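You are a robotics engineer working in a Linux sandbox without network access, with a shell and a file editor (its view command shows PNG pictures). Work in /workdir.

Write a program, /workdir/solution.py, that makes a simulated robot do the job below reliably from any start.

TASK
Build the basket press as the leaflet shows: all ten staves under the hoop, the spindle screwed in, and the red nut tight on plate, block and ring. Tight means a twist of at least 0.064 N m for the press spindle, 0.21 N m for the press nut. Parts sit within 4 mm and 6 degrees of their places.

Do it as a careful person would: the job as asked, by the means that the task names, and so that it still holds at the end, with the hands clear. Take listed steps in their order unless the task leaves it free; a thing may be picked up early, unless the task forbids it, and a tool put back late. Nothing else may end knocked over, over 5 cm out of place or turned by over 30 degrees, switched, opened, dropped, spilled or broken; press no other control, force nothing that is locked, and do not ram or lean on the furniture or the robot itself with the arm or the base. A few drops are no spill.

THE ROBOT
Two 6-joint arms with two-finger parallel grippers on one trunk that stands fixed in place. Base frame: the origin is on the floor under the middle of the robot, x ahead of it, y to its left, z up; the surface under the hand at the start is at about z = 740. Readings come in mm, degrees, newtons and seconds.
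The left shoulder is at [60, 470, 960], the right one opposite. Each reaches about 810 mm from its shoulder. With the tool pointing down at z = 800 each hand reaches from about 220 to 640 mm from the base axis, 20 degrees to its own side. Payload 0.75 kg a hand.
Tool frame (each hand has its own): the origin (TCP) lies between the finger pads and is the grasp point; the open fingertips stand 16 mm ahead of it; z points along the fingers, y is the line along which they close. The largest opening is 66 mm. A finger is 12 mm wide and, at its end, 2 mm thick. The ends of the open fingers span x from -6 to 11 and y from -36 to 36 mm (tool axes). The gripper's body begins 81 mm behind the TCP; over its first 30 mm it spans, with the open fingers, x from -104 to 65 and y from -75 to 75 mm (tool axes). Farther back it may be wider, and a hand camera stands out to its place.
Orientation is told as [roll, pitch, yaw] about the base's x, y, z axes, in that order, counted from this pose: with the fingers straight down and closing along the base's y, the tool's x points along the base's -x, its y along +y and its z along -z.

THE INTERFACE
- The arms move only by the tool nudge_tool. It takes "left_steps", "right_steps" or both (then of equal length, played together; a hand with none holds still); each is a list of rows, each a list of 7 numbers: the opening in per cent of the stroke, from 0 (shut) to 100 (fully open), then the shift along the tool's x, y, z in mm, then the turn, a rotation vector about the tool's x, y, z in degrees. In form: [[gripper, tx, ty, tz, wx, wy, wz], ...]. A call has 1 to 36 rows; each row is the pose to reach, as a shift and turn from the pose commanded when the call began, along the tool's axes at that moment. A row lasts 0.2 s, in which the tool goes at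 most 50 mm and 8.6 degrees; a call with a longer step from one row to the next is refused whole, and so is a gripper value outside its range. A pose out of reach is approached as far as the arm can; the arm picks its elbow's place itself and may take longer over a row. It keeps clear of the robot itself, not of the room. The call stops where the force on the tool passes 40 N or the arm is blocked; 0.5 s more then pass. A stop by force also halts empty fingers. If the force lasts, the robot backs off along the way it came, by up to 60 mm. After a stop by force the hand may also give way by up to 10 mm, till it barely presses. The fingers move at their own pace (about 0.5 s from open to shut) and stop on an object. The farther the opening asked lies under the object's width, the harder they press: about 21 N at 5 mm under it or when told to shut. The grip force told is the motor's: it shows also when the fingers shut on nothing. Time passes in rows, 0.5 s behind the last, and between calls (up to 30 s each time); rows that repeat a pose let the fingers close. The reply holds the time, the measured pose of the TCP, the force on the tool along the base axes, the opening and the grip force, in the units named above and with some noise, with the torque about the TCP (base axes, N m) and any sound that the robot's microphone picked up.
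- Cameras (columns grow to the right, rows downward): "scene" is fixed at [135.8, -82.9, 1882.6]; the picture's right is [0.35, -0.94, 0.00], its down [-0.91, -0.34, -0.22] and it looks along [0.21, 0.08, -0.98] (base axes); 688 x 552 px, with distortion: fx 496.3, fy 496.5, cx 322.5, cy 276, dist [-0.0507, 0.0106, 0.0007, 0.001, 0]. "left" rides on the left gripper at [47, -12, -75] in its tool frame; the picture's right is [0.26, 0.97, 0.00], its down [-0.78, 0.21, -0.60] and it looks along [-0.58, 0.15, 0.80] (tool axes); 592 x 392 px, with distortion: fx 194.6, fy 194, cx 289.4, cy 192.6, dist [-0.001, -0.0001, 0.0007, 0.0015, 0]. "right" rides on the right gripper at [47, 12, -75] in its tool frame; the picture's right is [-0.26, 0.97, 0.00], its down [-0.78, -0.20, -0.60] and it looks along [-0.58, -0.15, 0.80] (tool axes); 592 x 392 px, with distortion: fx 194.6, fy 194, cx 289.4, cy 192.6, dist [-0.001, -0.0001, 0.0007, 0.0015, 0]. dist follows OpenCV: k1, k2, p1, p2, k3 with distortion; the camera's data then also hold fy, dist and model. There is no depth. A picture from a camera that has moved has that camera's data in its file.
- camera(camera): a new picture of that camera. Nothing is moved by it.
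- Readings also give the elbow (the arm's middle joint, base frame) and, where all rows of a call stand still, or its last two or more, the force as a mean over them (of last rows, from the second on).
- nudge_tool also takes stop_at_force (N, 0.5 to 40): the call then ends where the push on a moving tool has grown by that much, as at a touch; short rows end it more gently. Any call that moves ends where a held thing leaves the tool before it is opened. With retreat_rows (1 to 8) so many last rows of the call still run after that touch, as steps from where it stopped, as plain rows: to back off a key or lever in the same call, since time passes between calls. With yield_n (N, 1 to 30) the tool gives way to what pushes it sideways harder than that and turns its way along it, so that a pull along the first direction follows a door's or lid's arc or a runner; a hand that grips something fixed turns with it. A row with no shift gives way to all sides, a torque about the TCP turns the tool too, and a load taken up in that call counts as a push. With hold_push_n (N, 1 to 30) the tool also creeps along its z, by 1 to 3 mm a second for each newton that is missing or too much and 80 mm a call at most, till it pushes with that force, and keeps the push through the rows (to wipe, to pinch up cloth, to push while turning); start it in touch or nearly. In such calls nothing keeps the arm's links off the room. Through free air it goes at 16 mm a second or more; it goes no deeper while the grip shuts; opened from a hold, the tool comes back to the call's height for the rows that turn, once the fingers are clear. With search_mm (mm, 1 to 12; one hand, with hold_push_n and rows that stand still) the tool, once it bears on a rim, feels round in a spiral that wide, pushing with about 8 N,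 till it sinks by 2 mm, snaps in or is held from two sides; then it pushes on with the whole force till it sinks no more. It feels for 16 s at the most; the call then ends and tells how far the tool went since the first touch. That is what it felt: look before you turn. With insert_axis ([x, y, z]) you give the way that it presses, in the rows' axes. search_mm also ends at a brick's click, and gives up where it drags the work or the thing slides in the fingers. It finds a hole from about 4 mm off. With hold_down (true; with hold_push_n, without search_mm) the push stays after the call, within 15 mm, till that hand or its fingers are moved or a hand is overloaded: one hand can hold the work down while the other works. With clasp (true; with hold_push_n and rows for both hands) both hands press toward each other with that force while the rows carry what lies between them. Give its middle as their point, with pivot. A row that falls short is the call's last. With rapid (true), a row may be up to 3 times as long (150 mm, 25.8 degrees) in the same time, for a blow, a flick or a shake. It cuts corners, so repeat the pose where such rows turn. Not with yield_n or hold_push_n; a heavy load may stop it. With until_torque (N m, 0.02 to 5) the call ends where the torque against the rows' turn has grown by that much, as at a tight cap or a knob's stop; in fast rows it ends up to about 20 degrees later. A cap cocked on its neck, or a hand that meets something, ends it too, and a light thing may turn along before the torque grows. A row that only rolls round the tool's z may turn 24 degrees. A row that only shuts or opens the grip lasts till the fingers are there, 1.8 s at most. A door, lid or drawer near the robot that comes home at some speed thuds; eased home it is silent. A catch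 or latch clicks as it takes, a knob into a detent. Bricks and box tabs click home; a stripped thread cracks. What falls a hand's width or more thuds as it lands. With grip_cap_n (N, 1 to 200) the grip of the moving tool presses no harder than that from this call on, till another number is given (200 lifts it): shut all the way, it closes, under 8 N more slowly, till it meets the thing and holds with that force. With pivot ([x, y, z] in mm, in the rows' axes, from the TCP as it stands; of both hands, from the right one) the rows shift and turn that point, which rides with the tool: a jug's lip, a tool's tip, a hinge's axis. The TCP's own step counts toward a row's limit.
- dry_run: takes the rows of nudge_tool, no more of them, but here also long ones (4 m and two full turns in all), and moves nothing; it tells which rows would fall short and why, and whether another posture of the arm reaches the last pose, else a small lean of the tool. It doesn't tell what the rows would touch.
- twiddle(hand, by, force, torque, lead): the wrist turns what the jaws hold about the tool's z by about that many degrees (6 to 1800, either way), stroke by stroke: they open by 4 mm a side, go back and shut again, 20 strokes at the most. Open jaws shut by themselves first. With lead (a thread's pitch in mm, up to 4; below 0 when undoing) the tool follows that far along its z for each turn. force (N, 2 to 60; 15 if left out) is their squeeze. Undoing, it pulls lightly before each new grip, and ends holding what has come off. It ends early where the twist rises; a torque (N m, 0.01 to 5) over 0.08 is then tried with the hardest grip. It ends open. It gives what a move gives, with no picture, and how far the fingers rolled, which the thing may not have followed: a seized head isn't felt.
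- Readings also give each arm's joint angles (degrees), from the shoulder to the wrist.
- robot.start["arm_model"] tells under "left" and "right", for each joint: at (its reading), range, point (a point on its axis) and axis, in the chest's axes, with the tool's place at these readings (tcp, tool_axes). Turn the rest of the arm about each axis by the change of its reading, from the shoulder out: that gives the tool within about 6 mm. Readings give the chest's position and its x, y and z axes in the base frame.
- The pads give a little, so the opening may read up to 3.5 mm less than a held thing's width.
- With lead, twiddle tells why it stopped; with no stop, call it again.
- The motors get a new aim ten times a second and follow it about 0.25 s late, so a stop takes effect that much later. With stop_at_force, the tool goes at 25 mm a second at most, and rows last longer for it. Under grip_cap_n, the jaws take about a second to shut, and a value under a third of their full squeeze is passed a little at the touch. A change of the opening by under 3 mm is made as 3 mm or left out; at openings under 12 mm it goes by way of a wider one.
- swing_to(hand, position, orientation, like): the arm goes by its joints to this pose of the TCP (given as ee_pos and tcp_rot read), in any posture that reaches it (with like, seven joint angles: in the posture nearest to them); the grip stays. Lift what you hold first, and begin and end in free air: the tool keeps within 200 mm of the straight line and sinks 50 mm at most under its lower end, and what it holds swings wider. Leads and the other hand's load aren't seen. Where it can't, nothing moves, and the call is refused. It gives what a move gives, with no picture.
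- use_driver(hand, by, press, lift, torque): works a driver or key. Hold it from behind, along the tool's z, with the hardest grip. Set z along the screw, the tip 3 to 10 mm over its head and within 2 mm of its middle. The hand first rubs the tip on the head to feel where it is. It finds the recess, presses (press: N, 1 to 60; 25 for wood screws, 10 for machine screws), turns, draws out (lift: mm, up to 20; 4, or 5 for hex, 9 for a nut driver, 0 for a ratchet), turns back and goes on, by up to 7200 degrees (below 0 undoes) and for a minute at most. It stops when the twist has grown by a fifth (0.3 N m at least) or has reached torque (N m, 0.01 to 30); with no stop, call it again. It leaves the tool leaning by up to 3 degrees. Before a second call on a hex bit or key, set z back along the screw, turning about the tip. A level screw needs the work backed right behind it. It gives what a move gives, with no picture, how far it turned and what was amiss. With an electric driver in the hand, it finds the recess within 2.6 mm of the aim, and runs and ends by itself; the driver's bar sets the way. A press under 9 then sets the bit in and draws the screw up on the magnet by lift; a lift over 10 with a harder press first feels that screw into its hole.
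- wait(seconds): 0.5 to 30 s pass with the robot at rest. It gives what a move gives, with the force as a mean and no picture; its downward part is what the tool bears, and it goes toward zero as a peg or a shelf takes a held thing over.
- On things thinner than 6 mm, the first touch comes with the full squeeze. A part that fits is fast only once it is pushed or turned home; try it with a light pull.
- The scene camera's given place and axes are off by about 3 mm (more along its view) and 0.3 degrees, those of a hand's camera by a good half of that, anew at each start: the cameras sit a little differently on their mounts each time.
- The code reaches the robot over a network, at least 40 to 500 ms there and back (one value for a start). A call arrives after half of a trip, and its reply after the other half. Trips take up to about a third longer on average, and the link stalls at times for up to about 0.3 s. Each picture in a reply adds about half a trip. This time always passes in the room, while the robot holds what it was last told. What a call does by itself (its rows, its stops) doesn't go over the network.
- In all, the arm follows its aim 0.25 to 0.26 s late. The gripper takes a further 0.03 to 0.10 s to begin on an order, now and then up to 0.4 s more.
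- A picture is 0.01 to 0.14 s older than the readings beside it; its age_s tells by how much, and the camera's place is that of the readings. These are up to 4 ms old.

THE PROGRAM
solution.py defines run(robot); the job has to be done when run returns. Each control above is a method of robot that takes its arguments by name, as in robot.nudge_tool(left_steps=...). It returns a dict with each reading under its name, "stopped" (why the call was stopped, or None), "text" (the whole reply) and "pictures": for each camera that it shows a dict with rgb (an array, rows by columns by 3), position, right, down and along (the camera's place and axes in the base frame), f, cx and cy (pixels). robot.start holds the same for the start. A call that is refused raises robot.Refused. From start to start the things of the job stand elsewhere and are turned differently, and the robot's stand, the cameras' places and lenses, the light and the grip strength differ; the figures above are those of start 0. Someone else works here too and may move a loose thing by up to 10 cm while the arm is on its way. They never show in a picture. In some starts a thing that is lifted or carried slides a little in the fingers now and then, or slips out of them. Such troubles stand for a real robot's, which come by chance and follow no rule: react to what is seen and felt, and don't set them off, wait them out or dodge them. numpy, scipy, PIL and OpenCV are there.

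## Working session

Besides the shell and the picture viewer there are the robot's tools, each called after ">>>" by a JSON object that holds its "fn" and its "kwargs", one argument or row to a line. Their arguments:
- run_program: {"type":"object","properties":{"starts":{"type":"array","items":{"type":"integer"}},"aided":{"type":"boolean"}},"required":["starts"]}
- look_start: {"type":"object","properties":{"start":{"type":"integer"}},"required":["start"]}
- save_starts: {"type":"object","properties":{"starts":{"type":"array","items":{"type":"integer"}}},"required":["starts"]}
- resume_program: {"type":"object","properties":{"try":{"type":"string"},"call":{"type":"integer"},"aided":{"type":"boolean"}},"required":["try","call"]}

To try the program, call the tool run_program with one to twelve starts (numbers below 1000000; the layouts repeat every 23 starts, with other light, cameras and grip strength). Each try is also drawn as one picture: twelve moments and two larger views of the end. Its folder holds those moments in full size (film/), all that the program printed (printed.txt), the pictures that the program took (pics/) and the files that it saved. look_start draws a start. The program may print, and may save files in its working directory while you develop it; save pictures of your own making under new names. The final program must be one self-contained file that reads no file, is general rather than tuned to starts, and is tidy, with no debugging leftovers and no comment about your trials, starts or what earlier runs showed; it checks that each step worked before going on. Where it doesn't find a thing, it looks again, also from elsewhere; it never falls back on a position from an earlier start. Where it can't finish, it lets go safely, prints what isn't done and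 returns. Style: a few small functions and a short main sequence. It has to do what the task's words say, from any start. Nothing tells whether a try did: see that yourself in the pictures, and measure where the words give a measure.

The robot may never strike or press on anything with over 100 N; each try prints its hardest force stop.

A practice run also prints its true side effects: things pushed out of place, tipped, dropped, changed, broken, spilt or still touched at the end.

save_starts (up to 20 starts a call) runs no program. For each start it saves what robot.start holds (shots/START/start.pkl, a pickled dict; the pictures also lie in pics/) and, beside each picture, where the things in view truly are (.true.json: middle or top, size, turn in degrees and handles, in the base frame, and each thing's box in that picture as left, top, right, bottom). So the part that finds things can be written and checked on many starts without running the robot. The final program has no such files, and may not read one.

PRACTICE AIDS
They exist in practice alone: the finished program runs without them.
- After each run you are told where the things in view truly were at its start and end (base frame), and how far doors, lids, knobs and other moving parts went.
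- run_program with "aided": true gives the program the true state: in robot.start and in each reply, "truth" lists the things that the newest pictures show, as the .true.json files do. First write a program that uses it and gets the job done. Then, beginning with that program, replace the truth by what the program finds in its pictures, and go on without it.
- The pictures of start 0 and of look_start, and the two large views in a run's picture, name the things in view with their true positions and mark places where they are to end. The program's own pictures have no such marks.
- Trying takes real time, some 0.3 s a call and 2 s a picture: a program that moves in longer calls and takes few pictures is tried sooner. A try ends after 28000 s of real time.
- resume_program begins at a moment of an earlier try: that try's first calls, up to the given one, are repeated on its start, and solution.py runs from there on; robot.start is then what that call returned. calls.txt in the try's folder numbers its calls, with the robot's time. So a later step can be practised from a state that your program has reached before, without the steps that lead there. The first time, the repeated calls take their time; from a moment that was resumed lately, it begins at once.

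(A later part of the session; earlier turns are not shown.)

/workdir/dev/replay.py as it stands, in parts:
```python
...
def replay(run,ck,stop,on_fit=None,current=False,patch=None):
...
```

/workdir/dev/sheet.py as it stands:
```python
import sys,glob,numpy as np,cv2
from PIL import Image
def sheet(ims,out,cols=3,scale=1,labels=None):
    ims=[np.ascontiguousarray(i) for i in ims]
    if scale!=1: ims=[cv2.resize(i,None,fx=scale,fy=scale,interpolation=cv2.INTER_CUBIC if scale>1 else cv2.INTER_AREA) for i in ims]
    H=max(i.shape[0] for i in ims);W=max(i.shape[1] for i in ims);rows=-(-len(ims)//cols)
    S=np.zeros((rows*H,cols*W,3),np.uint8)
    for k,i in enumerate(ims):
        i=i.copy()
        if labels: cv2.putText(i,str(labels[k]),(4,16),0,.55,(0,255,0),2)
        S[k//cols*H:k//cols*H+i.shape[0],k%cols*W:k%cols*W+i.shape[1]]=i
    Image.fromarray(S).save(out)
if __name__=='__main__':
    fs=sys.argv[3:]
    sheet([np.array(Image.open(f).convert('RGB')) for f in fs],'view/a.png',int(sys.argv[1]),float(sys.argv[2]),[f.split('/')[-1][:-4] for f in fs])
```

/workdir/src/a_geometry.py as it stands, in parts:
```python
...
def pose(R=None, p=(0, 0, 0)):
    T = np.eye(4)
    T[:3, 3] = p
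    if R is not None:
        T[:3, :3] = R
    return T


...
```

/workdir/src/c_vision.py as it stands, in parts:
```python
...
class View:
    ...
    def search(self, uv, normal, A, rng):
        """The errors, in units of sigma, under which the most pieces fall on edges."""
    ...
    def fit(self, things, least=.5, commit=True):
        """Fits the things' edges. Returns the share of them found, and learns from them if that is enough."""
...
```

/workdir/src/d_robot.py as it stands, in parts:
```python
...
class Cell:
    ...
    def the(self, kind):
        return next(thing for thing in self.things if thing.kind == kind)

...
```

>>> {"fn": "run_program", "kwargs": {
  "starts": [0,1,8,17,21,3],
  "aided": true
}}

```text
start 0: the program ran to its end; ended at 902 s after 429 calls; force stops 0; side effects: none; picture: runs/031_start0/film.png
truly, at the start (base frame, mm): oak stave middle [404.0, 340.0, 800.0], turned -91.0 degrees; oak stave middle [404.0, 298.0, 800.0], turned -91.0 degrees; oak stave middle [403.0, 256.0, 800.0], turned -91.0 degrees; oak stave middle [403.0, 214.0, 800.0], turned -91.0 degrees; oak stave middle [402.0, 172.0, 800.0], turned -91.0 degrees; oak stave middle [484.0, 340.0, 800.0], turned -91.0 degrees; oak stave middle [484.0, 298.0, 800.0], turned -91.0 degrees; oak stave middle [483.0, 256.0, 800.0], turned -91.0 degrees; oak stave middle [483.0, 214.0, 800.0], turned -91.0 degrees; oak stave middle [482.0, 172.0, 800.0], turned -91.0 degrees; basket hoop middle [598.0, -126.0, 749.0], turned -75.0 degrees; press plate middle [739.0, -366.0, 784.0], turned -80.0 degrees; pressure block middle [306.0, -347.0, 751.0], turned -99.0 degrees; thrust ring middle [333.0, -151.0, 745.0], turned -152.0 degrees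; press spindle middle [482.0, -315.0, 819.0], turned -93.0 degrees; press nut middle [407.0, 50.0, 753.0], turned 139.0 degrees
truly, at the end (base frame, mm): oak stave middle [498.0, 1.0, 832.0], turned 126.0 degrees; oak stave middle [527.0, -19.0, 832.0], turned 162.0 degrees; oak stave middle [562.0, 88.0, 832.0], turned 162.0 degrees; oak stave middle [590.0, 68.0, 832.0], turned 126.0 degrees; oak stave middle [600.0, 36.0, 832.0], turned -90.0 degrees; oak stave middle [498.0, 69.0, 832.0], turned -125.0 degrees; oak stave middle [563.0, -20.0, 832.0], turned -162.0 degrees; oak stave middle [487.0, 35.0, 832.0], turned 90.0 degrees; oak stave middle [528.0, 87.0, 832.0], turned -162.0 degrees; oak stave middle [591.0, 2.0, 832.0], turned -126.0 degrees; basket hoop middle [545.0, 33.0, 876.0], turned -82.0 degrees; press plate middle [739.0, -366.0, 784.0], turned -80.0 degrees; pressure block middle [306.0, -347.0, 751.0], turned -99.0 degrees; thrust ring middle [333.0, -151.0, 745.0], turned -152.0 degrees; press spindle middle [545.0, 35.0, 854.0], turned 19.0 degrees; press nut middle [407.0, 50.0, 753.0], turned 139.0 degrees
Stopped: the spindle is not where it was.
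Not done: screwing the spindle in, the plate, the block, the ring, starting the nut, tightening the nut

start 1: the program ran to its end; ended at 1583 s after 722 calls; force stops 1, the hardest at 41 N; side effects: none; picture: runs/031_start1/film.png
truly, at the start (base frame, mm): oak stave middle [462.0, 387.0, 800.0], turned -60.0 degrees; oak stave middle [483.0, 350.0, 800.0], turned -60.0 degrees; oak stave middle [503.0, 314.0, 800.0], turned -60.0 degrees; oak stave middle [524.0, 277.0, 800.0], turned -60.0 degrees; oak stave middle [545.0, 241.0, 800.0], turned -60.0 degrees; oak stave middle [532.0, 426.0, 800.0], turned -60.0 degrees; oak stave middle [552.0, 390.0, 800.0], turned -60.0 degrees; oak stave middle [573.0, 353.0, 800.0], turned -60.0 degrees; oak stave middle [594.0, 316.0, 800.0], turned -60.0 degrees; oak stave middle [614.0, 280.0, 800.0], turned -60.0 degrees; basket hoop middle [346.0, 71.0, 749.0], turned 171.0 degrees; press plate middle [565.0, -136.0, 784.0], turned 108.0 degrees; pressure block middle [615.0, -381.0, 751.0], turned -93.0 degrees; thrust ring middle [394.0, -144.0, 745.0], turned -20.0 degrees; press spindle middle [474.0, -316.0, 819.0], turned -107.0 degrees; press nut middle [361.0, 287.0, 753.0], turned 163.0 degrees
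truly, at the end (base frame, mm): oak stave middle [562.0, 90.0, 832.0], turned 163.0 degrees; oak stave middle [486.0, 35.0, 832.0], turned 90.0 degrees; oak stave middle [499.0, 69.0, 832.0], turned 54.0 degrees; oak stave middle [562.0, -17.0, 832.0], turned -162.0 degrees; oak stave middle [589.0, 3.0, 832.0], turned -126.0 degrees; oak stave middle [590.0, 68.0, 832.0], turned 126.0 degrees; oak stave middle [528.0, 87.0, 832.0], turned -162.0 degrees; oak stave middle [498.0, 1.0, 832.0], turned -55.0 degrees; oak stave middle [528.0, -17.0, 832.0], turned -18.0 degrees; oak stave middle [599.0, 35.0, 832.0], turned -90.0 degrees; basket hoop middle [539.0, 38.0, 876.0], turned 65.0 degrees; press plate middle [565.0, -136.0, 784.0], turned 108.0 degrees; pressure block middle [615.0, -381.0, 751.0], turned -93.0 degrees; thrust ring middle [394.0, -144.0, 745.0], turned -20.0 degrees; press spindle middle [474.0, -316.0, 819.0], turned -107.0 degrees; press nut middle [361.0, 287.0, 753.0], turned 163.0 degrees
Trying again: the left arm stopped: stopped in row 3 (left hand): the force on the tool passed its limit at 41 N (the readings are from after the stop); the commanded pose is now the measured one.
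Trying again: the stave is not where it was.
Trying again: the hoop is not in its place.
Trying again: the hoop is not in its place.
Stopped: neither hand can bring the hoop to its place.
Not done: the hoop, starting the spindle, screwing the spindle in, the plate, the block, the ring, starting the nut, tightening the nut

start 8: the program ran to its end; ended at 691 s after 338 calls; force stops 0; side effects: none; picture: runs/031_start8/film.png
truly, at the start (base frame, mm): oak stave middle [495.0, 265.0, 800.0], turned -83.0 degrees; oak stave middle [500.0, 224.0, 800.0], turned -83.0 degrees; oak stave middle [505.0, 182.0, 800.0], turned -83.0 degrees; oak stave middle [510.0, 140.0, 800.0], turned -83.0 degrees; oak stave middle [515.0, 98.0, 800.0], turned -83.0 degrees; oak stave middle [575.0, 275.0, 800.0], turned -83.0 degrees; oak stave middle [579.0, 233.0, 800.0], turned -83.0 degrees; oak stave middle [584.0, 191.0, 800.0], turned -83.0 degrees; oak stave middle [589.0, 149.0, 800.0], turned -83.0 degrees; oak stave middle [594.0, 108.0, 800.0], turned -83.0 degrees; basket hoop middle [394.0, -242.0, 749.0], turned 88.0 degrees; press plate middle [569.0, -210.0, 784.0], turned -63.0 degrees; pressure block middle [738.0, -337.0, 751.0], turned -97.0 degrees; thrust ring middle [430.0, -423.0, 745.0], turned 3.0 degrees; press spindle middle [558.0, -356.0, 819.0], turned -119.0 degrees; press nut middle [376.0, -96.0, 753.0], turned 8.0 degrees
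truly, at the end (base frame, mm): oak stave middle [564.0, 103.0, 764.0], turned 145.0 degrees; oak stave middle [576.0, 234.0, 800.0], turned -83.0 degrees; oak stave middle [582.0, 192.0, 800.0], turned -83.0 degrees; oak stave middle [587.0, 150.0, 800.0], turned -83.0 degrees; oak stave middle [593.0, 109.0, 800.0], turned -83.0 degrees; basket hoop middle [394.0, -242.0, 749.0], turned 88.0 degrees; press plate middle [569.0, -210.0, 784.0], turned -63.0 degrees; pressure block middle [738.0, -337.0, 751.0], turned -97.0 degrees; thrust ring middle [430.0, -423.0, 745.0], turned 3.0 degrees; press spindle middle [558.0, -356.0, 819.0], turned -119.0 degrees; press nut middle [376.0, -96.0, 753.0], turned 8.0 degrees; fittings board middle [540.0, 420.0, 752.0], turned -90.0 degrees; spindle holder middle [558.0, -356.0, 760.0], turned -119.0 degrees
Trying again: the stave does not go into its place.
Stopped: neither hand can bring the stave to its place.
Not done: the first five staves, the other five staves, the hoop, starting the spindle, screwing the spindle in, the plate, the block, the ring, starting the nut, tightening the nut

start 17: the program ran to its end; ended at 2447 s after 1118 calls; force stops 0; side effects: none; picture: runs/031_start17/film.png
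truly, at the start (base frame, mm): oak stave middle [504.0, 369.0, 800.0], turned -71.0 degrees; oak stave middle [518.0, 329.0, 800.0], turned -71.0 degrees; oak stave middle [532.0, 290.0, 800.0], turned -71.0 degrees; oak stave middle [545.0, 250.0, 800.0], turned -71.0 degrees; oak stave middle [559.0, 210.0, 800.0], turned -71.0 degrees; oak stave middle [580.0, 395.0, 800.0], turned -71.0 degrees; oak stave middle [594.0, 355.0, 800.0], turned -71.0 degrees; oak stave middle [607.0, 315.0, 800.0], turned -71.0 degrees; oak stave middle [621.0, 276.0, 800.0], turned -71.0 degrees; oak stave middle [635.0, 236.0, 800.0], turned -71.0 degrees; basket hoop middle [332.0, 24.0, 749.0], turned -152.0 degrees; press plate middle [533.0, -107.0, 784.0], turned -85.0 degrees; pressure block middle [697.0, -230.0, 751.0], turned 161.0 degrees; thrust ring middle [385.0, -218.0, 745.0], turned 172.0 degrees; press spindle middle [593.0, -274.0, 819.0], turned -69.0 degrees; press nut middle [276.0, 287.0, 753.0], turned 157.0 degrees
truly, at the end (base frame, mm): oak stave middle [592.0, 119.0, 832.0], turned 126.0 degrees; oak stave middle [563.0, 140.0, 832.0], turned 163.0 degrees; oak stave middle [502.0, 117.0, 832.0], turned 54.0 degrees; oak stave middle [501.0, 53.0, 832.0], turned -54.0 degrees; oak stave middle [528.0, 137.0, 832.0], turned 18.0 degrees; oak stave middle [491.0, 84.0, 832.0], turned 90.0 degrees; oak stave middle [598.0, 86.0, 830.0], turned -90.0 degrees; oak stave middle [528.0, 32.0, 832.0], turned -18.0 degrees; oak stave middle [563.0, 31.0, 832.0], turned -162.0 degrees; oak stave middle [594.0, 50.0, 832.0], turned -126.0 degrees; basket hoop middle [553.0, 84.0, 876.0], turned -132.0 degrees; press plate middle [544.0, 85.0, 864.0],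 turned -89.0 degrees; pressure block middle [697.0, -230.0, 751.0], turned 161.0 degrees; thrust ring middle [385.0, -218.0, 745.0], turned 172.0 degrees; press spindle middle [545.0, 85.0, 847.0], turned -113.0 degrees; press nut middle [276.0, 287.0, 753.0], turned 157.0 degrees
Trying again: the stave is not in its place.
Trying again: the plate does not go into its place.
Trying again: a place is out of the left arm's reach.
Trying again: the plate does not go into its place.
Trying again: the plate is not in its place.
Trying again: the plate is not where it was.
Stopped: neither hand can bring the plate to its place.
Not done: the plate, the block, the ring, starting the nut, tightening the nut

start 21: the program ran to its end; ended at 1127 s after 654 calls; force stops 0; side effects: none; picture: runs/031_start21/film.png
truly, at the start (base frame, mm): oak stave middle [455.0, 146.0, 800.0], turned -124.0 degrees; oak stave middle [432.0, 111.0, 800.0], turned -124.0 degrees; oak stave middle [409.0, 76.0, 800.0], turned -124.0 degrees; oak stave middle [386.0, 41.0, 800.0], turned -124.0 degrees; oak stave middle [362.0, 6.0, 800.0], turned -124.0 degrees; oak stave middle [522.0, 101.0, 800.0], turned -124.0 degrees; oak stave middle [499.0, 66.0, 800.0], turned -124.0 degrees; oak stave middle [475.0, 31.0, 800.0], turned -124.0 degrees; oak stave middle [452.0, -4.0, 800.0], turned -124.0 degrees; oak stave middle [429.0, -39.0, 800.0], turned -124.0 degrees; basket hoop middle [318.0, -372.0, 749.0], turned 113.0 degrees; press plate middle [555.0, -364.0, 784.0], turned 111.0 degrees; pressure block middle [764.0, -398.0, 751.0], turned -126.0 degrees; thrust ring middle [468.0, -471.0, 745.0], turned 43.0 degrees; press spindle middle [592.0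, -533.0, 819.0], turned -92.0 degrees; press nut middle [329.0, -166.0, 753.0], turned -36.0 degrees
truly, at the end (base frame, mm): oak stave middle [563.0, -220.0, 832.0], turned 19.0 degrees; oak stave middle [603.0, -165.0, 832.0], turned -90.0 degrees; oak stave middle [498.0, -198.0, 832.0], turned 126.0 degrees; oak stave middle [527.0, -110.0, 832.0], turned -162.0 degrees; oak stave middle [528.0, -220.0, 832.0], turned 162.0 degrees; oak stave middle [592.0, -199.0, 832.0], turned -126.0 degrees; oak stave middle [487.0, -165.0, 832.0], turned -90.0 degrees; oak stave middle [563.0, -110.0, 832.0], turned 162.0 degrees; oak stave middle [499.0, -131.0, 832.0], turned -126.0 degrees; oak stave middle [592.0, -131.0, 832.0], turned -54.0 degrees; basket hoop middle [545.0, -164.0, 876.0], turned -127.0 degrees; press plate middle [555.0, -364.0, 784.0], turned 111.0 degrees; pressure block middle [764.0, -398.0, 751.0], turned -126.0 degrees; thrust ring middle [468.0, -471.0, 745.0], turned 43.0 degrees; press spindle middle [545.0, -165.0, 854.0], turned -116.0 degrees; press nut middle [329.0, -166.0, 753.0], turned -36.0 degrees
Trying again: the stave does not go into its place.
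Trying again: the stave is not in its place.
Trying again: the hoop is not where it was.
Stopped: no room for the right hand.
Not done: screwing the spindle in, the plate, the block, the ring, starting the nut, tightening the nut

start 3: the program ran to its end; ended at 545 s after 186 calls; force stops 0; side effects: none; picture: runs/031_start3/film.png
truly, at the start (base frame, mm): oak stave middle [528.0, 350.0, 800.0], turned -98.0 degrees; oak stave middle [523.0, 308.0, 800.0], turned -98.0 degrees; oak stave middle [517.0, 267.0, 800.0], turned -98.0 degrees; oak stave middle [511.0, 225.0, 800.0], turned -98.0 degrees; oak stave middle [505.0, 183.0, 800.0], turned -98.0 degrees; oak stave middle [608.0, 339.0, 800.0], turned -98.0 degrees; oak stave middle [602.0, 297.0, 800.0], turned -98.0 degrees; oak stave middle [596.0, 256.0, 800.0], turned -98.0 degrees; oak stave middle [590.0, 214.0, 800.0], turned -98.0 degrees; oak stave middle [585.0, 173.0, 800.0], turned -98.0 degrees; basket hoop middle [366.0, -120.0, 749.0], turned 165.0 degrees; press plate middle [562.0, -127.0, 784.0], turned 68.0 degrees; pressure block middle [711.0, -264.0, 751.0], turned 131.0 degrees; thrust ring middle [491.0, -375.0, 745.0], turned -175.0 degrees; press spindle middle [558.0, -245.0, 819.0], turned -119.0 degrees; press nut middle [410.0, 58.0, 753.0], turned 139.0 degrees
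truly, at the end (base frame, mm): oak stave middle [524.0, 350.0, 800.0], turned -97.0 degrees; oak stave middle [542.0, 36.0, 796.0], turned -91.0 degrees; oak stave middle [513.0, 267.0, 800.0], turned -97.0 degrees; oak stave middle [508.0, 225.0, 800.0], turned -97.0 degrees; oak stave middle [503.0, 183.0, 800.0], turned -97.0 degrees; oak stave middle [603.0, 340.0, 800.0], turned -97.0 degrees; oak stave middle [598.0, 299.0, 800.0], turned -97.0 degrees; oak stave middle [593.0, 257.0, 800.0], turned -97.0 degrees; oak stave middle [588.0, 215.0, 800.0], turned -97.0 degrees; oak stave middle [583.0, 173.0, 800.0], turned -97.0 degrees; basket hoop middle [366.0, -120.0, 749.0], turned 165.0 degrees; press plate middle [562.0, -127.0, 784.0], turned 68.0 degrees; pressure block middle [711.0, -264.0, 751.0], turned 131.0 degrees; thrust ring middle [491.0, -375.0, 745.0], turned -175.0 degrees; press spindle middle [558.0, -245.0, 819.0], turned -119.0 degrees; press nut middle [410.0, 58.0, 753.0], turned 139.0 degrees
Trying again: the stave is not in its place.
Trying again: the fingers missed the stave.
Trying again: the fingers missed the stave.
Trying again: the fingers missed the stave.
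Trying again: the stave is not where it was.
Trying again: the stave is not where it was.
Trying again: the stave is not where it was.
Trying again: the stave is not where it was.
Stopped: the stave is not in its place.
Not done: the first five staves, the other five staves, the hoop, starting the spindle, screwing the spindle in, the plate, the block, the ring, starting the nut, tightening the nut
```

```bash
cd /workdir && cat > dev/o.py <<'EOF'
"o.py RUN first last [exclude regex]: compact log"
import sys,re
run,a,b=sys.argv[1],int(sys.argv[2]),int(sys.argv[3]);ex=sys.argv[4] if len(sys.argv)>4 else 'down \\[|leave|approach'
out=[];last=None
for l in open(run if '/' in run else f'/workdir/runs/{run}/o.txt'):
    m=re.match(r'\s*(\d+) (.*)',l)
    if not m: out.append(l.rstrip());continue
    n,t=int(m[1]),m[2]
    if not a<=n<=b or re.search(ex,t): continue
    t=re.sub(r'\s+',' ',t).strip().replace('[ ','[').replace(' ]',']').replace('. ',' ').replace('.]',']').replace('-0 ','0 ').replace('TRUE ','T').replace('fit ','').replace('(mine ','m').replace('])',']')
    t=re.sub(r' t=\d+ cpu=\d+','',t);t=re.sub(r'(?<![\d.])0\.(\d\d)',r'.\1',t);t=re.sub(r' ([lrs])\d+:[.\d]+/',r' \1',t)
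    if n==last: out[-1]+=' | '+t
    else: out.append(f'{n} {t}')
    last=n
print('\n'.join(o[:330] for o in out))
EOF
python3 dev/o.py 031_start3 20 95; cat /tmp/d1.txt | cut -c1-420
```

```text
21 find base [(.89, [536.0, 36.0]] | find leaflet [(.88, [692.0, 48.0]] | find rack [(.81, [548.0, 260.0]] | find hoop [(.86, [366.0, -120.0]] | find plate [(.67, [562.0, -124.0], (.23, [366.0, -122.0], (.65, [544.0, -142.0], (.22, [350.0, -142.0]] | find nut [(.62, [410.0, 54.0], (.24, [484.0, -370.0], (.35, [684.0, -22.0], (.4
23 base 20 .64* .70 .51 l539 | calibrated [-17.3 26.5 136 -130.7 56.3 -71.9] [0.2 4.1 -0.3 -0.8 0.1 0.1] | doubt [1.6 1.9 2.4] 75
27 base 20 .55* .55 .53 l408 | calibrated [-77.5 39.9 81.3 64.6 64.6 130.9] [-1.6 2.9 0.8 0 -0.4 0] | doubt [1.3 1.5 1.8] 75
29 base 20 .60* .59 .58 l622 | calibrated [-20.2 37.6 63.2 -32.8 68.1 140.5] [-1.5 2.6 -1.3 -0.5 -0.3 0] | doubt [1.2 1.3 1.5] 75
31 base 20 .66* .66 .67 l741 | calibrated [-30 11.8 133.5 -121.6 27.3 26] [-0.7 0.2 0.6 0 -0.3 0.1]
32 doubt [1.8 2.6 3.6] 61
35 base 20 .62* .54 .55 r442 | calibrated [72.6 34 126.5 -131.1 55.3 -76.3] [1.3 4 0.2 -0.7 0.1 0.6] | doubt [1.4 1.9 2.3] 61
38 base 20 .53* .59 .58 r545 | calibrated [25.4 47.7 44.6 34 74.3 -132.2] [-2.5 -2.6 -0.6 0.5 -0.5 0.2] | doubt [1.1 1.4 1.9] 61
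40 base 20 .54* .51 .53 r426 | calibrated [78.8 46.1 69.8 -60.2 65.1 -136] [-0.1 -1.2 -1.3 0 -0.1 -0] | doubt [1 1.3 1.6] 61
44 base 20 .58* .58 .58 r488 | calibrated [24 29.3 128.4 134.8 52.5 77] [-0.1 -2 0.1 0.3 0.1 -0]
45 STEP the first five staves | POCKET 0 | plan stave L7/w10/t50/z96/d0 to seat
48 rack 11 .82* l664
50 rack 11 .77* l620
54 gripped 9.0 miss [-0.4 1 -0.1] [-0.1 0.5 1.3]
57 stave 1 .89* l66 | in hand [-0.4 -0.5 -0.5 -0.4 1.4 0.2] T[517 309 904] yaw -98 tilt 2 m[-3.1 -1.9 1.1]
59 leaflet 18 .60* .60 .65 l177 | base 1 .26* l57 | stave 1 .83* l66
61 leaflet 18 .72* .73 .73 l173 | base 1 .21* l87 | stave 1 .86* l67 | align [0 0.2 -0.8 0.2 0.1 0.2] T[585 36 854] yaw -87 tilt 1 m[-3.1 -1.2 0.3]
68 base 1 .37* .45* .60* l117 | stave 1 .51* .90* l68 | height -0.3 owed 11.3 T[586 35 832] yaw -86 tilt 1 m[-18.5 -7.1 -0.3]
72 base 1 .55* .58 .58 l104 | stave 1 .34* l86 | placed [0 0 0 0 0 0] T[544 36 802] yaw -91 tilt 71 m[37.9 -1.1 30.1] | TROUBLE the stave is not in its place
79 base 2 .40* .50* .55 l205
The press is built.
1 calls 624 pics 176 sim 1520 cpu 169 L9/w28/t50/z104/d0 | L5/w28/t20/z104/d0 | L1/w10/t30/z97/d0 | L2/w10/t20/z96/d0 | L2/w10/t20/z96/d0 | L2/w10/t20/z96/d0 to [484.09  36.21 782.  ] | R4/w10/t50/z96/d0 | L2/w10/t40/z97/d0 | L2/w10/t20/z96/d0 | L17/w28/t50/z108/d9 | L2/w10/t20/z96/d0 | hoop L8/w16/t30/z22/d8 | spindle R2/w13/t50/z136/d0 | strokes left 100 L0/w13/t40/z137 | plate R9/w42/t50/z91/d28 | block R3/w52/t40
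The press is built.
2 calls 592 pics 172 sim 1466 cpu 140 L10/w28/t50/z104/d0 | L5/w28/t20/z104/d0 | L1/w10/t30/z97/d0 | L2/w10/t20/z96/d0 | L2/w10/t20/z96/d0 | L2/w10/t20/z96/d0 to [485.05  35.6  782.  ] | R4/w10/t50/z96/d0 | L2/w10/t40/z97/d0 | L2/w10/t20/z96/d0 | L18/w28/t50/z108/d9 | L3/w10/t20/z96/d0 | hoop R10/w16/t40/z22/d8 | spindle R2/w13/t50/z136/d0 | strokes left 100 L0/w13/t40/z137 | plate R9/w42/t50/z91/d28 | block R7/w52/t
The press is built.
3 calls 620 pics 180 sim 1512 cpu 91 L11/w28/t50/z104/d0 | L5/w28/t20/z104/d0 | L1/w10/t30/z97/d0 | L2/w10/t20/z96/d0 | L2/w10/t20/z96/d0 | L2/w10/t20/z96/d0 to [487.37  35.28 782.  ] | R4/w10/t50/z96/d0 | L3/w10/t40/z97/d0 | L2/w10/t20/z96/d0 | L18/w28/t50/z108/d9 | L3/w10/t30/z105/d0 | hoop L10/w16/t30/z22/d8 | spindle R3/w13/t50/z136/d0 | strokes left 100 L0/w13/t40/z137 | plate R8/w42/t50/z91/d28 | block R7/w52/t
The press is built.
4 calls 647 pics 194 sim 1601 cpu 161 L7/w28/t40/z105/d0 | L1/w10/t30/z97/d0 | L1/w10/t20/z96/d0 | L1/w10/t10/z95/d0 | L2/w10/t10/z95/d0 | L18/w28/t30/z109/d9 | L1/w10/t10/z95/d0 to [485.21  84.93 782.  ] | R8/w10/t60/z95/d0 | L1/w10/t30/z97/d0 | L1/w10/t10/z95/d0 | L2/w10/t20/z96/d0 | hoop R8/w16/t20/z21/d1 to [300.   0. 740.] | hoop L8/w16/t30/z22/d8 | spindle R6/w13/t60/z135/d0 | strokes left 100 L0/w13/t20/z136 |
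The press is built.
6 calls 653 pics 191 sim 1611 cpu 109 L1/w10/t20/z96/d0 to [522.58  89.98 782.  ] | L9/w28/t50/z96/d0 | L5/w28/t20/z104/d0 | L1/w10/t30/z97/d0 | L2/w10/t20/z96/d0 | L2/w10/t20/z96/d0 | L2/w10/t20/z96/d0 to [482.91  36.56 782.  ] | R4/w10/t40/z97/d0 | L4/w10/t20/z96/d0 | L5/w10/t40/z97/d0 | L24/w28/t40/z109/d9 | L5/w10/t20/z96/d0 | hoop L8/w16/t30/z22/d8 | spindle R2/w13/t50/z136/d0 | strokes left 100 L0/w13/t40/z137 
The press is built.
7 calls 609 pics 176 sim 1488 cpu 102 L10/w28/t50/z104/d0 | L5/w28/t20/z104/d0 | L1/w10/t30/z97/d0 | L2/w10/t20/z96/d0 | L2/w10/t20/z96/d0 | L2/w10/t20/z96/d0 to [486.24  35.45 782.  ] | R4/w10/t50/z96/d0 | L2/w10/t40/z97/d0 | L2/w10/t20/z96/d0 | L19/w28/t50/z108/d9 | L3/w10/t30/z105/d0 | hoop L10/w16/t30/z22/d8 | spindle R3/w13/t50/z136/d0 | strokes left 100 L0/w13/t40/z137 | plate R8/w42/t50/z91/d28 | block R3/w52/
Stopped: neither hand can bring the stave to its place.
Not done: the other five staves, the hoop, starting the spindle, screwing the spindle in, the plate, the block, the ring, starting the nut, tightening the nut
8 calls 239 pics 101 sim 616 cpu 57 L5/w10/t50/z96/d0 to [588.87 -32.54 782.  ] | R6/w28/t40/z97/d0 | L5/w10/t50/z96/d0 | L4/w10/t40/z97/d0 | L14/w28/t40/z109/d9 | L13/w28/t30/z109/d9 | L5/w10/t50/z104/d0 | L8/w10/t50/z104/d9 to [486.49 -65.83 782.  ] | R2/w10/t30/z105/d0 | L10/w10/t50/z108/d5 to [486.49 -65.83 782.  ] | R1/w10/t10/z95/d0 | L10/w10/t50/z108/d5
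The press is built.
9 calls 618 pics 180 sim 1524 cpu 91 L15/w28/t50/z104/d0 | L5/w28/t20/z104/d0 | L1/w10/t30/z97/d0 | L2/w10/t20/z96/d0 | L2/w10/t20/z96/d0 | L2/w10/t20/z96/d0 to [485.71  34.94 782.  ] | R4/w10/t50/z96/d0 | L6/w10/t40/z97/d0 | L5/w10/t20/z96/d0 | L28/w28/t40/z109/d9 | L6/w10/t20/z96/d0 | hoop L8/w16/t30/z22/d8 | spindle R3/w13/t50/z136/d0 | strokes left 100 L0/w13/t40/z137 | plate R8/w42/t50/z91/d28 | block R3/w52/t40
Stopped: neither hand can bring the stave to its place.
Not done: the other five staves, the hoop, starting the spindle, screwing the spindle in, the plate, the block, the ring, starting the nut, tightening the nut
11 calls 254 pics 103 sim 643 cpu 61 L5/w10/t50/z96/d0 to [585.87 -31.02 782.  ] | R6/w28/t40/z97/d0 | L5/w10/t50/z96/d0 | L3/w10/t40/z97/d0 | L13/w28/t40/z109/d9 | L13/w28/t30/z109/d9 | L6/w10/t50/z104/d0 | L8/w10/t50/z104/d9 to [483.47 -64.26 782.  ] | R2/w10/t30/z105/d0 | L9/w10/t50/z104/d9 to [483.47 -64.26 782.  ] | R1/w10/t10/z95/d0 | L10/w10/t50/z108/d5
Trying again: no room for the left hand.
Trying again: no room for the left hand.
The press is built.
12 calls 696 pics 202 sim 1722 cpu 139 L2/w10/t30/z97/d0 to [560.83  38.35 782.  ] | R14/w28/t60/z103/d0 | L5/w10/t50/z96/d0 | L2/w10/t40/z97/d0 | L3/w10/t30/z105/d0 | L13/w28/t30/z109/d9 | L4/w10/t30/z105/d0 to [486.73 -15.46 782.  ] | R2/w10/t40/z97/d0 | L2/w10/t40/z97/d0 | L9/w10/t50/z104/d9 | TROUBLE no room for the left hand | L10/w10/t50/z108/d5 | TROUBLE no room for the left hand | L4/w10/t30/z105/d0 to [486.7
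The press is built.
13 calls 606 pics 176 sim 1501 cpu 79 L12/w28/t50/z104/d0 | L5/w28/t20/z104/d0 | L1/w10/t30/z97/d0 | L2/w10/t20/z96/d0 | L2/w10/t20/z96/d0 | L2/w10/t20/z96/d0 to [487.58  34.82 782.  ] | R4/w10/t50/z96/d0 | L4/w10/t40/z97/d0 | L2/w10/t20/z96/d0 | L20/w28/t50/z108/d9 | L3/w10/t30/z105/d0 | hoop R10/w16/t40/z22/d8 | spindle R3/w13/t50/z136/d0 | strokes left 100 L0/w13/t40/z137 | plate R8/w42/t50/z91/d28 | block R8/w52/
The press is built.
14 calls 592 pics 172 sim 1454 cpu 65 L9/w28/t50/z104/d0 | L5/w28/t20/z104/d0 | L1/w10/t30/z97/d0 | L2/w10/t20/z96/d0 | L2/w10/t20/z96/d0 | L2/w10/t20/z96/d0 to [483.87  37.17 782.  ] | R4/w10/t50/z96/d0 | L2/w10/t40/z97/d0 | L2/w10/t20/z96/d0 | L17/w28/t50/z108/d9 | L3/w10/t20/z96/d0 | hoop R10/w16/t40/z22/d8 | spindle R2/w13/t50/z136/d0 | strokes left 100 L0/w13/t40/z137 | plate L5/w42/t40/z92/d20 | block R9/w52/t4
The press is built.
15 calls 704 pics 204 sim 1707 cpu 101 L4/w10/t40/z97/d0 to [559.97 -11.26 782.  ] | R6/w28/t40/z97/d0 | L11/w10/t50/z108/d0 | L5/w10/t40/z97/d0 | L13/w28/t40/z109/d9 | L13/w28/t30/z109/d9 | L8/w10/t50/z104/d0 | L2/w10/t20/z96/d0 to [509.03 105.94 750.  ] | R9/w10/t50/z104/d0 | L4/w28/t30/z97/d0 to [509.03 105.94 750.  ] | R10/w10/t50/z104/d9 | L5/w28/t30/z105/d0 to [582.67 256.93 750.  ] | L10/w10/t50/z104/d9 | L4/w
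Stopped: neither hand can bring the stave to its place.
Not done: the first five staves, the other five staves, the hoop, starting the spindle, screwing the spindle in, the plate, the block, the ring, starting the nut, tightening the nut
16 calls 18 pics 17 sim 87 cpu 2 
The press is built.
17 calls 567 pics 165 sim 1395 cpu 75 L6/w28/t40/z105/d0 | L1/w10/t30/z97/d0 | L1/w10/t20/z96/d0 | L1/w10/t10/z95/d0 | L2/w10/t10/z95/d0 | L15/w28/t40/z109/d9 | L15/w28/t40/z109/d9 | L1/w10/t30/z97/d0 | L1/w10/t10/z95/d0 | L2/w10/t20/z96/d0 | hoop L8/w16/t30/z22/d8 | spindle R7/w13/t60/z135/d0 | strokes left 100 L0/w13/t20/z136 | plate R13/w42/t60/z90/d28 | block R20/w52/t50/z23/d3 | ring R9/w36/t50/z21/d3 | nut L2/w
The press is built.
18 calls 619 pics 183 sim 1522 cpu 66 L1/w10/t20/z96/d0 to [526.54  88.35 782.  ] | L9/w28/t50/z96/d0 | L5/w28/t20/z104/d0 | L2/w10/t30/z97/d0 | L2/w10/t20/z96/d0 | L2/w10/t20/z96/d0 | L2/w10/t20/z96/d0 to [487.1   34.76 782.  ] | R4/w10/t50/z96/d0 | L2/w10/t40/z97/d0 | L2/w10/t20/z96/d0 | L30/w28/t50/z108/d9 | L3/w10/t30/z105/d0 | hoop R10/w16/t40/z22/d8 | spindle R2/w13/t50/z136/d0 | strokes left 100 L0/w13/t40/z13
The press is built.
19 calls 636 pics 183 sim 1540 cpu 65 L11/w28/t50/z104/d0 | L5/w28/t20/z104/d0 | L1/w10/t30/z97/d0 | L2/w10/t20/z96/d0 | L2/w10/t20/z96/d0 | L2/w10/t20/z96/d0 to [487.06  35.01 782.  ] | R4/w10/t50/z96/d0 | L2/w10/t40/z97/d0 | L2/w10/t20/z96/d0 | L1/w10/t20/z96/d0 to [455.83 283.81 750.  ] | L19/w28/t50/z108/d9 | L3/w10/t30/z105/d0 | hoop L10/w16/t30/z22/d8 | spindle R2/w13/t50/z136/d0 | strokes left 100 L0/w13/t40/z
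The press is built.
20 calls 624 pics 184 sim 1529 cpu 73 L9/w10/t50/z96/d0 | L1/w10/t30/z97/d0 | L1/w10/t10/z95/d0 | L1/w10/t10/z95/d0 | L2/w10/t10/z95/d0 | L16/w28/t30/z109/d9 | L1/w10/t10/z95/d0 to [486.63  84.9  782.  ] | R8/w10/t60/z95/d0 | L1/w10/t30/z97/d0 | L1/w10/t10/z95/d0 | L2/w10/t20/z96/d0 | hoop L8/w16/t30/z22/d8 | spindle R7/w13/t60/z135/d0 | strokes left 100 L0/w13/t20/z136 | plate R13/w42/t60/z90/d28 | block R7/w52/t50/
The press is built.
22 calls 648 pics 188 sim 1598 cpu 99 L10/w28/t50/z104/d0 | L5/w28/t20/z104/d0 | L1/w10/t30/z97/d0 | L2/w10/t20/z96/d0 | L2/w10/t20/z96/d0 | L2/w10/t20/z96/d0 to [484.73  35.29 782.  ] | R4/w10/t50/z96/d0 | L2/w10/t40/z97/d0 | L2/w10/t20/z96/d0 | L18/w28/t50/z108/d9 | L3/w10/t20/z96/d0 | hoop R10/w16/t40/z22/d8 | spindle R3/w13/t50/z136/d0 | strokes left 100 L0/w13/t40/z137 | plate R16/w42/t50/z91/d28 | block R4/w52/
```

```bash
cd /workdir && export OMP_NUM_THREADS=1 OPENBLAS_NUM_THREADS=1; CK=0 python3 dev/replay.py 031_start3 all 31 44 59 61 68 72
```

```text
Trying again: the stave is not in its place.
```

View /workdir/view/a.png

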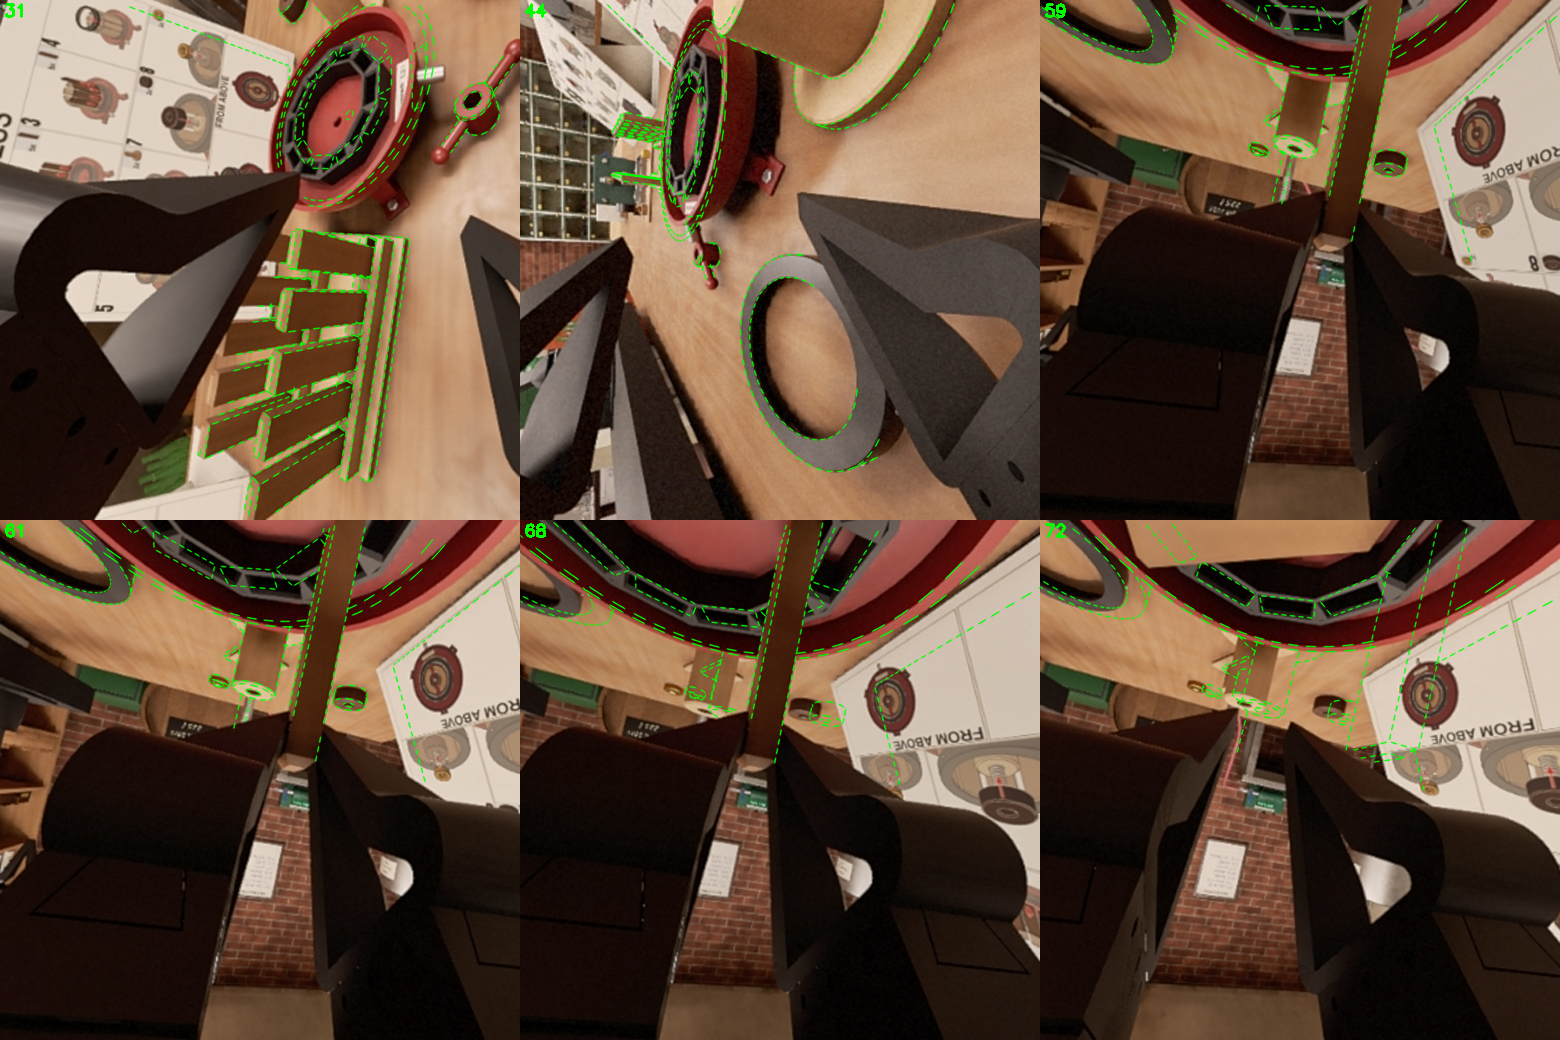

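```bash
cd /workdir && cat > dev/u4.py <<'EOF'
from replay import *
np.set_printoptions(suppress=True,precision=1,linewidth=200)
V=[]
def show(cell,tag): print(tag,*[t.pose()[:3,3] for t in cell.things[:5] if t.pose()[0,3]<2000],np.degrees(cell.belief.x[cell.arms[0].link.index[:6]]),cell.belief.x[cell.overhead.index[:3]])
def patch(ns):
    find=ns['find']
    def hooked(cell,thing,views):
        r=find(cell,thing,views);show(cell,thing.kind)
        if thing.kind in('base','rack','ring'): print('   ',[round(float(v.fit([cell.the('base')],commit=False) or 0),2) for v in views])
        return r
    ns['find']=hooked
replay(sys.argv[1],0,45,lambda ns,cell,views,things,share:show(cell,views[0].tag),patch=patch)
EOF
export OMP_NUM_THREADS=1 OPENBLAS_NUM_THREADS=1; python3 dev/u4.py 031_start3
```

```text
base [536.  36. 740.] [ 0.4  0.1 -0.1 -2.   0.6 -2.5] [-1.1 -0.2  4.2]
    [0.79, 0.0, 0.8, 0.95, 0.88, 0.0, 0.86, 0.97, 0.9]
leaflet [536.  36. 740.] [692.  48. 740.] [ 0.4  0.3 -0.1 -1.9  0.2 -2.8] [-3.  -1.5  6.1]
rack [536.  36. 740.] [692.  48. 740.] [548. 260. 740.] [ 0.6 -0.  -0.3 -2.1  0.7 -2.3] [-2.7 -1.4  6.7]
    [0.79, 0.0, 0.79, 0.95, 0.89, 0.0, 0.88, 0.98, 0.87]
hoop [536.  36. 740.] [692.  48. 740.] [548. 260. 740.] [ 366. -120.  740.] [ 0.7 -0.1 -0.2 -2.1  0.7 -2.3] [-2.9 -1.6  6.7]
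plate [536.  36. 740.] [692.  48. 740.] [548. 260. 740.] [ 366. -120.  740.] [ 559.6 -125.4  739.9] [ 0.7 -0.1 -0.2 -2.1  0.7 -2.3] [-2.7 -1.5  6.1]
nut [536.  36. 740.] [692.  48. 740.] [548. 260. 740.] [ 366. -120.  740.] [ 559.6 -125.3  739.9] [ 0.7 -0.1 -0.2 -2.2  0.7 -2.3] [-2.6 -1.5  6.1]
holder [536.  36. 740.] [692.  48. 740.] [548. 260. 740.] [ 366. -120.  740.] [ 559.3 -125.8  739.9] [ 0.7 -0.1 -0.2 -2.2  0.7 -2.3] [-2.4 -1.3  5.3]
block [536.  36. 740.] [692.  48. 740.] [548. 260. 740.] [ 366. -120.  740.] [ 559.4 -125.8  739.9] [ 0.7 -0.1 -0.2 -2.2  0.7 -2.3] [-2.4 -1.4  5.3]
ring [536.  36. 740.] [692.  48. 740.] [548. 260. 740.] [ 366. -120.  740.] [ 559.3 -125.8  739.9] [ 0.7 -0.1 -0.2 -2.2  0.7 -2.3] [-2.3 -1.3  5.1]
    [0.79, 0.0, 0.79, 0.95, 0.89, 0.0, 0.84, 0.96, 0.87]
('left', 23) [536.5  36.9 740. ] [692.7  65.7 740. ] [553.5 259.3 739.9] [ 363.6 -121.3  740. ] [ 558.8 -124.9  739.9] [ 0.7 -0.3 -0.2 -2.2  1.1 -2.2] [-2.6 -1.5  5.5]
('left', 27) [536.1  37.2 740. ] [704.2  43.5 740. ] [552.8 260.5 740. ] [ 362.7 -121.1  740. ] [ 558.6 -125.   739.9] [ 0.7 -0.1 -0.1 -2.3  1.1 -2.2] [-2.8 -1.4  5.4]
('left', 29) [536.8  36.6 740. ] [704.8  42.4 740. ] [553.4 259.8 739.9] [ 362.9 -121.3  739.9] [ 558.8 -125.5  740. ] [ 0.8 -0.  -0.3 -2.4  1.1 -2. ] [-2.8 -1.2  5. ]
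('left', 31) [537.   36.5 740. ] [705.1  42.4 740. ] [553.5 259.7 739.9] [ 363.1 -121.3  739.9] [ 558.9 -125.7  740. ] [ 0.8 -0.  -0.3 -2.4  1.1 -2. ] [-2.8 -1.2  4.9]
DIVERGED at 34 nudge_tool camera
```

```bash
cd /workdir && python3 dev/o.py 031_start0 375 430; echo; python3 dev/o.py 031_start21 600 660; grep -h TROUBLE runs/031_start{1,8,17,21}/o.txt | cut -c1-70
```

```text
377 base 11 .61* .60 .62 r200 l215 | hoop 1 .69* .73 .73 r28 l64 | height 5.3 owed 2.0 T[544 33 882] yaw -82 tilt 1 m[-6.6 3.1 0]
381 base 11 .54* .55 .59 r261 l200 | hoop 1 .71* r77 l75 | placed [-0.7 -0.6 -1 -0.1 -0.1 0] T[545 33 876] yaw -82 tilt 0 m[-6.9 4.2 -0.3] | STEP starting the spindle | plan spindle R2/w13/t50/z136/d0 to seat
385 base 18 .55* .55 .58 r127 | holder 2 .85* r55
387 base 18 .57* .55 .55 r89 | holder 2 .85* r66
390 gripped 13.1 miss [0.3 0.1 -0.3] [-0.2 0.1 -0.4]
393 spindle 1 .83* r42 | in hand [0.2 0.2 -0.5 0.3 1.3 -0.4] T[481 -315 894] yaw -93 tilt 2 m[-2.3 6 -0.1]
396 base 12 .52* .52 .57 r258 | spindle 1 .72* .79 .77 r42
401 base 12 .55* .57 .57 r343 l275 | spindle 1 .61* .68 .74* r42 l11 | align [-2.9 0.2 -3.8 0.3 1.6 -0.3] T[545 35 855] yaw 62 tilt 0 m[-6.8 2.5 1.4]
406 base 12 .57* .56 .55 r339 l276 | spindle 1 .69* .75 .72 r41 l11 | align [-0.9 0.3 -0.8 0.1 1.1 -0.5] T[545 36 858] yaw 62 tilt 0 m[-6.8 2.9 1.4]
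414 pulled [-2.8 -1.9 2.2] [11.2 10.1 -10.7] T[545 35 854] yaw 19 tilt 0 m[-11.8 2.3 2.7]
416 base 12 .57* .58 .60 r315 l253 | spindle 1 .15* .67* .68 r45 l10 | height 3.5 owed -19.8 T[545 35 854] yaw 19 tilt 0 m[-11.9 2.5 3.6]
421 base 12 .61* .64 .63 r254 l287 | spindle 1 .58* r40 l15 | placed [0.1 0.4 1.1 -0.2 0 0] T[545 35 854] yaw 19 tilt 0 m[-7 4 1.3] | STEP screwing the spindle in | strokes left 100 L0/w13/t40/z137
426 base 13 .44* .50 .52 l288
429 END

608 pulled [-2 -3.3 8.3] [-0.9 -0.4 -3.2] T[543 -163 864] yaw -71 tilt 1 m[2.9 4.1 -1.1]
610 base 12 .76* r267 l285 | spindle 1 .44* .81* r44 l10 | height 10.2 owed -13.7 T[543 -163 864] yaw -71 tilt 1 m[3.7 6.9 0.3]
615 base 12 .73* r263 l281 | spindle 1 .62* .75* r42 l13 | align [-1 0.7 -4.9 0.2 0.1 -0.7] T[545 -165 855] yaw -45 tilt 0 m[3.5 6.9 0.2]
623 pulled [-1.4 -1.3 11.9] [-0.9 -0.9 -3.2] T[545 -163 867] yaw -91 tilt 0 m[2.7 4.5 -1.6]
625 base 12 .77* r273 l285 | spindle 1 .51* .84* r39 l12 | height 13.8 owed -10.1 T[545 -163 867] yaw -91 tilt 0 m[3.2 7.1 0.9]
630 base 12 .73* r266 l281 | spindle 1 .45* .80* r42 l13 | align [-1.5 0.7 -3.2 -0.1 0.9 -0.2] T[545 -164 856] yaw -48 tilt 1 m[3.2 6.3 0.9]
635 base 12 .71* .72 .73 r263 l278 | spindle 1 .69* .80* r41 l13 | align [1.9 -0.8 0.3 0.1 0.4 -0.1] T[547 -162 860] yaw -48 tilt 1 m[3.7 6.4 0.4]
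643 pulled [-3.9 -2.1 4.3] [7.9 3.7 -15.2] T[545 -165 854] yaw -116 tilt 0 m[1.4 3.5 3.9]
645 base 12 .78* r264 l284 | spindle 1 .44* .71* .80* r40 l10 | height 0.7 owed -17.7 T[545 -165 854] yaw -116 tilt 0 m[3.1 6.7 0.8]
650 base 12 .77* r244 l283 | spindle 1 .70* r43 l16 | placed [-0.1 0 3.3 -0.2 -0.7 0] T[545 -165 854] yaw -116 tilt 0 m[3.3 7 3.4] | STEP screwing the spindle in | strokes right 100 R0/w13/t20/z136
654 END
 138 TROUBLE the left arm stopped: stopped in row 3 (left hand): the f
 208 TROUBLE the stave is not where it was t=471 cpu=117
 604 TROUBLE the hoop is not in its place t=1178 cpu=237
 665 TROUBLE the hoop is not in its place t=1339 cpu=278
 133 TROUBLE the stave does not go into its place t=309 cpu=81
 117 TROUBLE the stave is not in its place t=310 cpu=74
 706 TROUBLE the plate does not go into its place t=1503 cpu=284
 822 TROUBLE a place is out of the left arm's reach t=1740 cpu=322
 969 TROUBLE the plate does not go into its place t=2028 cpu=378
1061 TROUBLE the plate is not in its place t=2210 cpu=409
1091 TROUBLE the plate is not where it was t=2319 cpu=438
 113 TROUBLE the stave does not go into its place t=232 cpu=83
 423 TROUBLE the stave is not in its place t=706 cpu=149
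 517 TROUBLE the hoop is not where it was t=860 cpu=180
```

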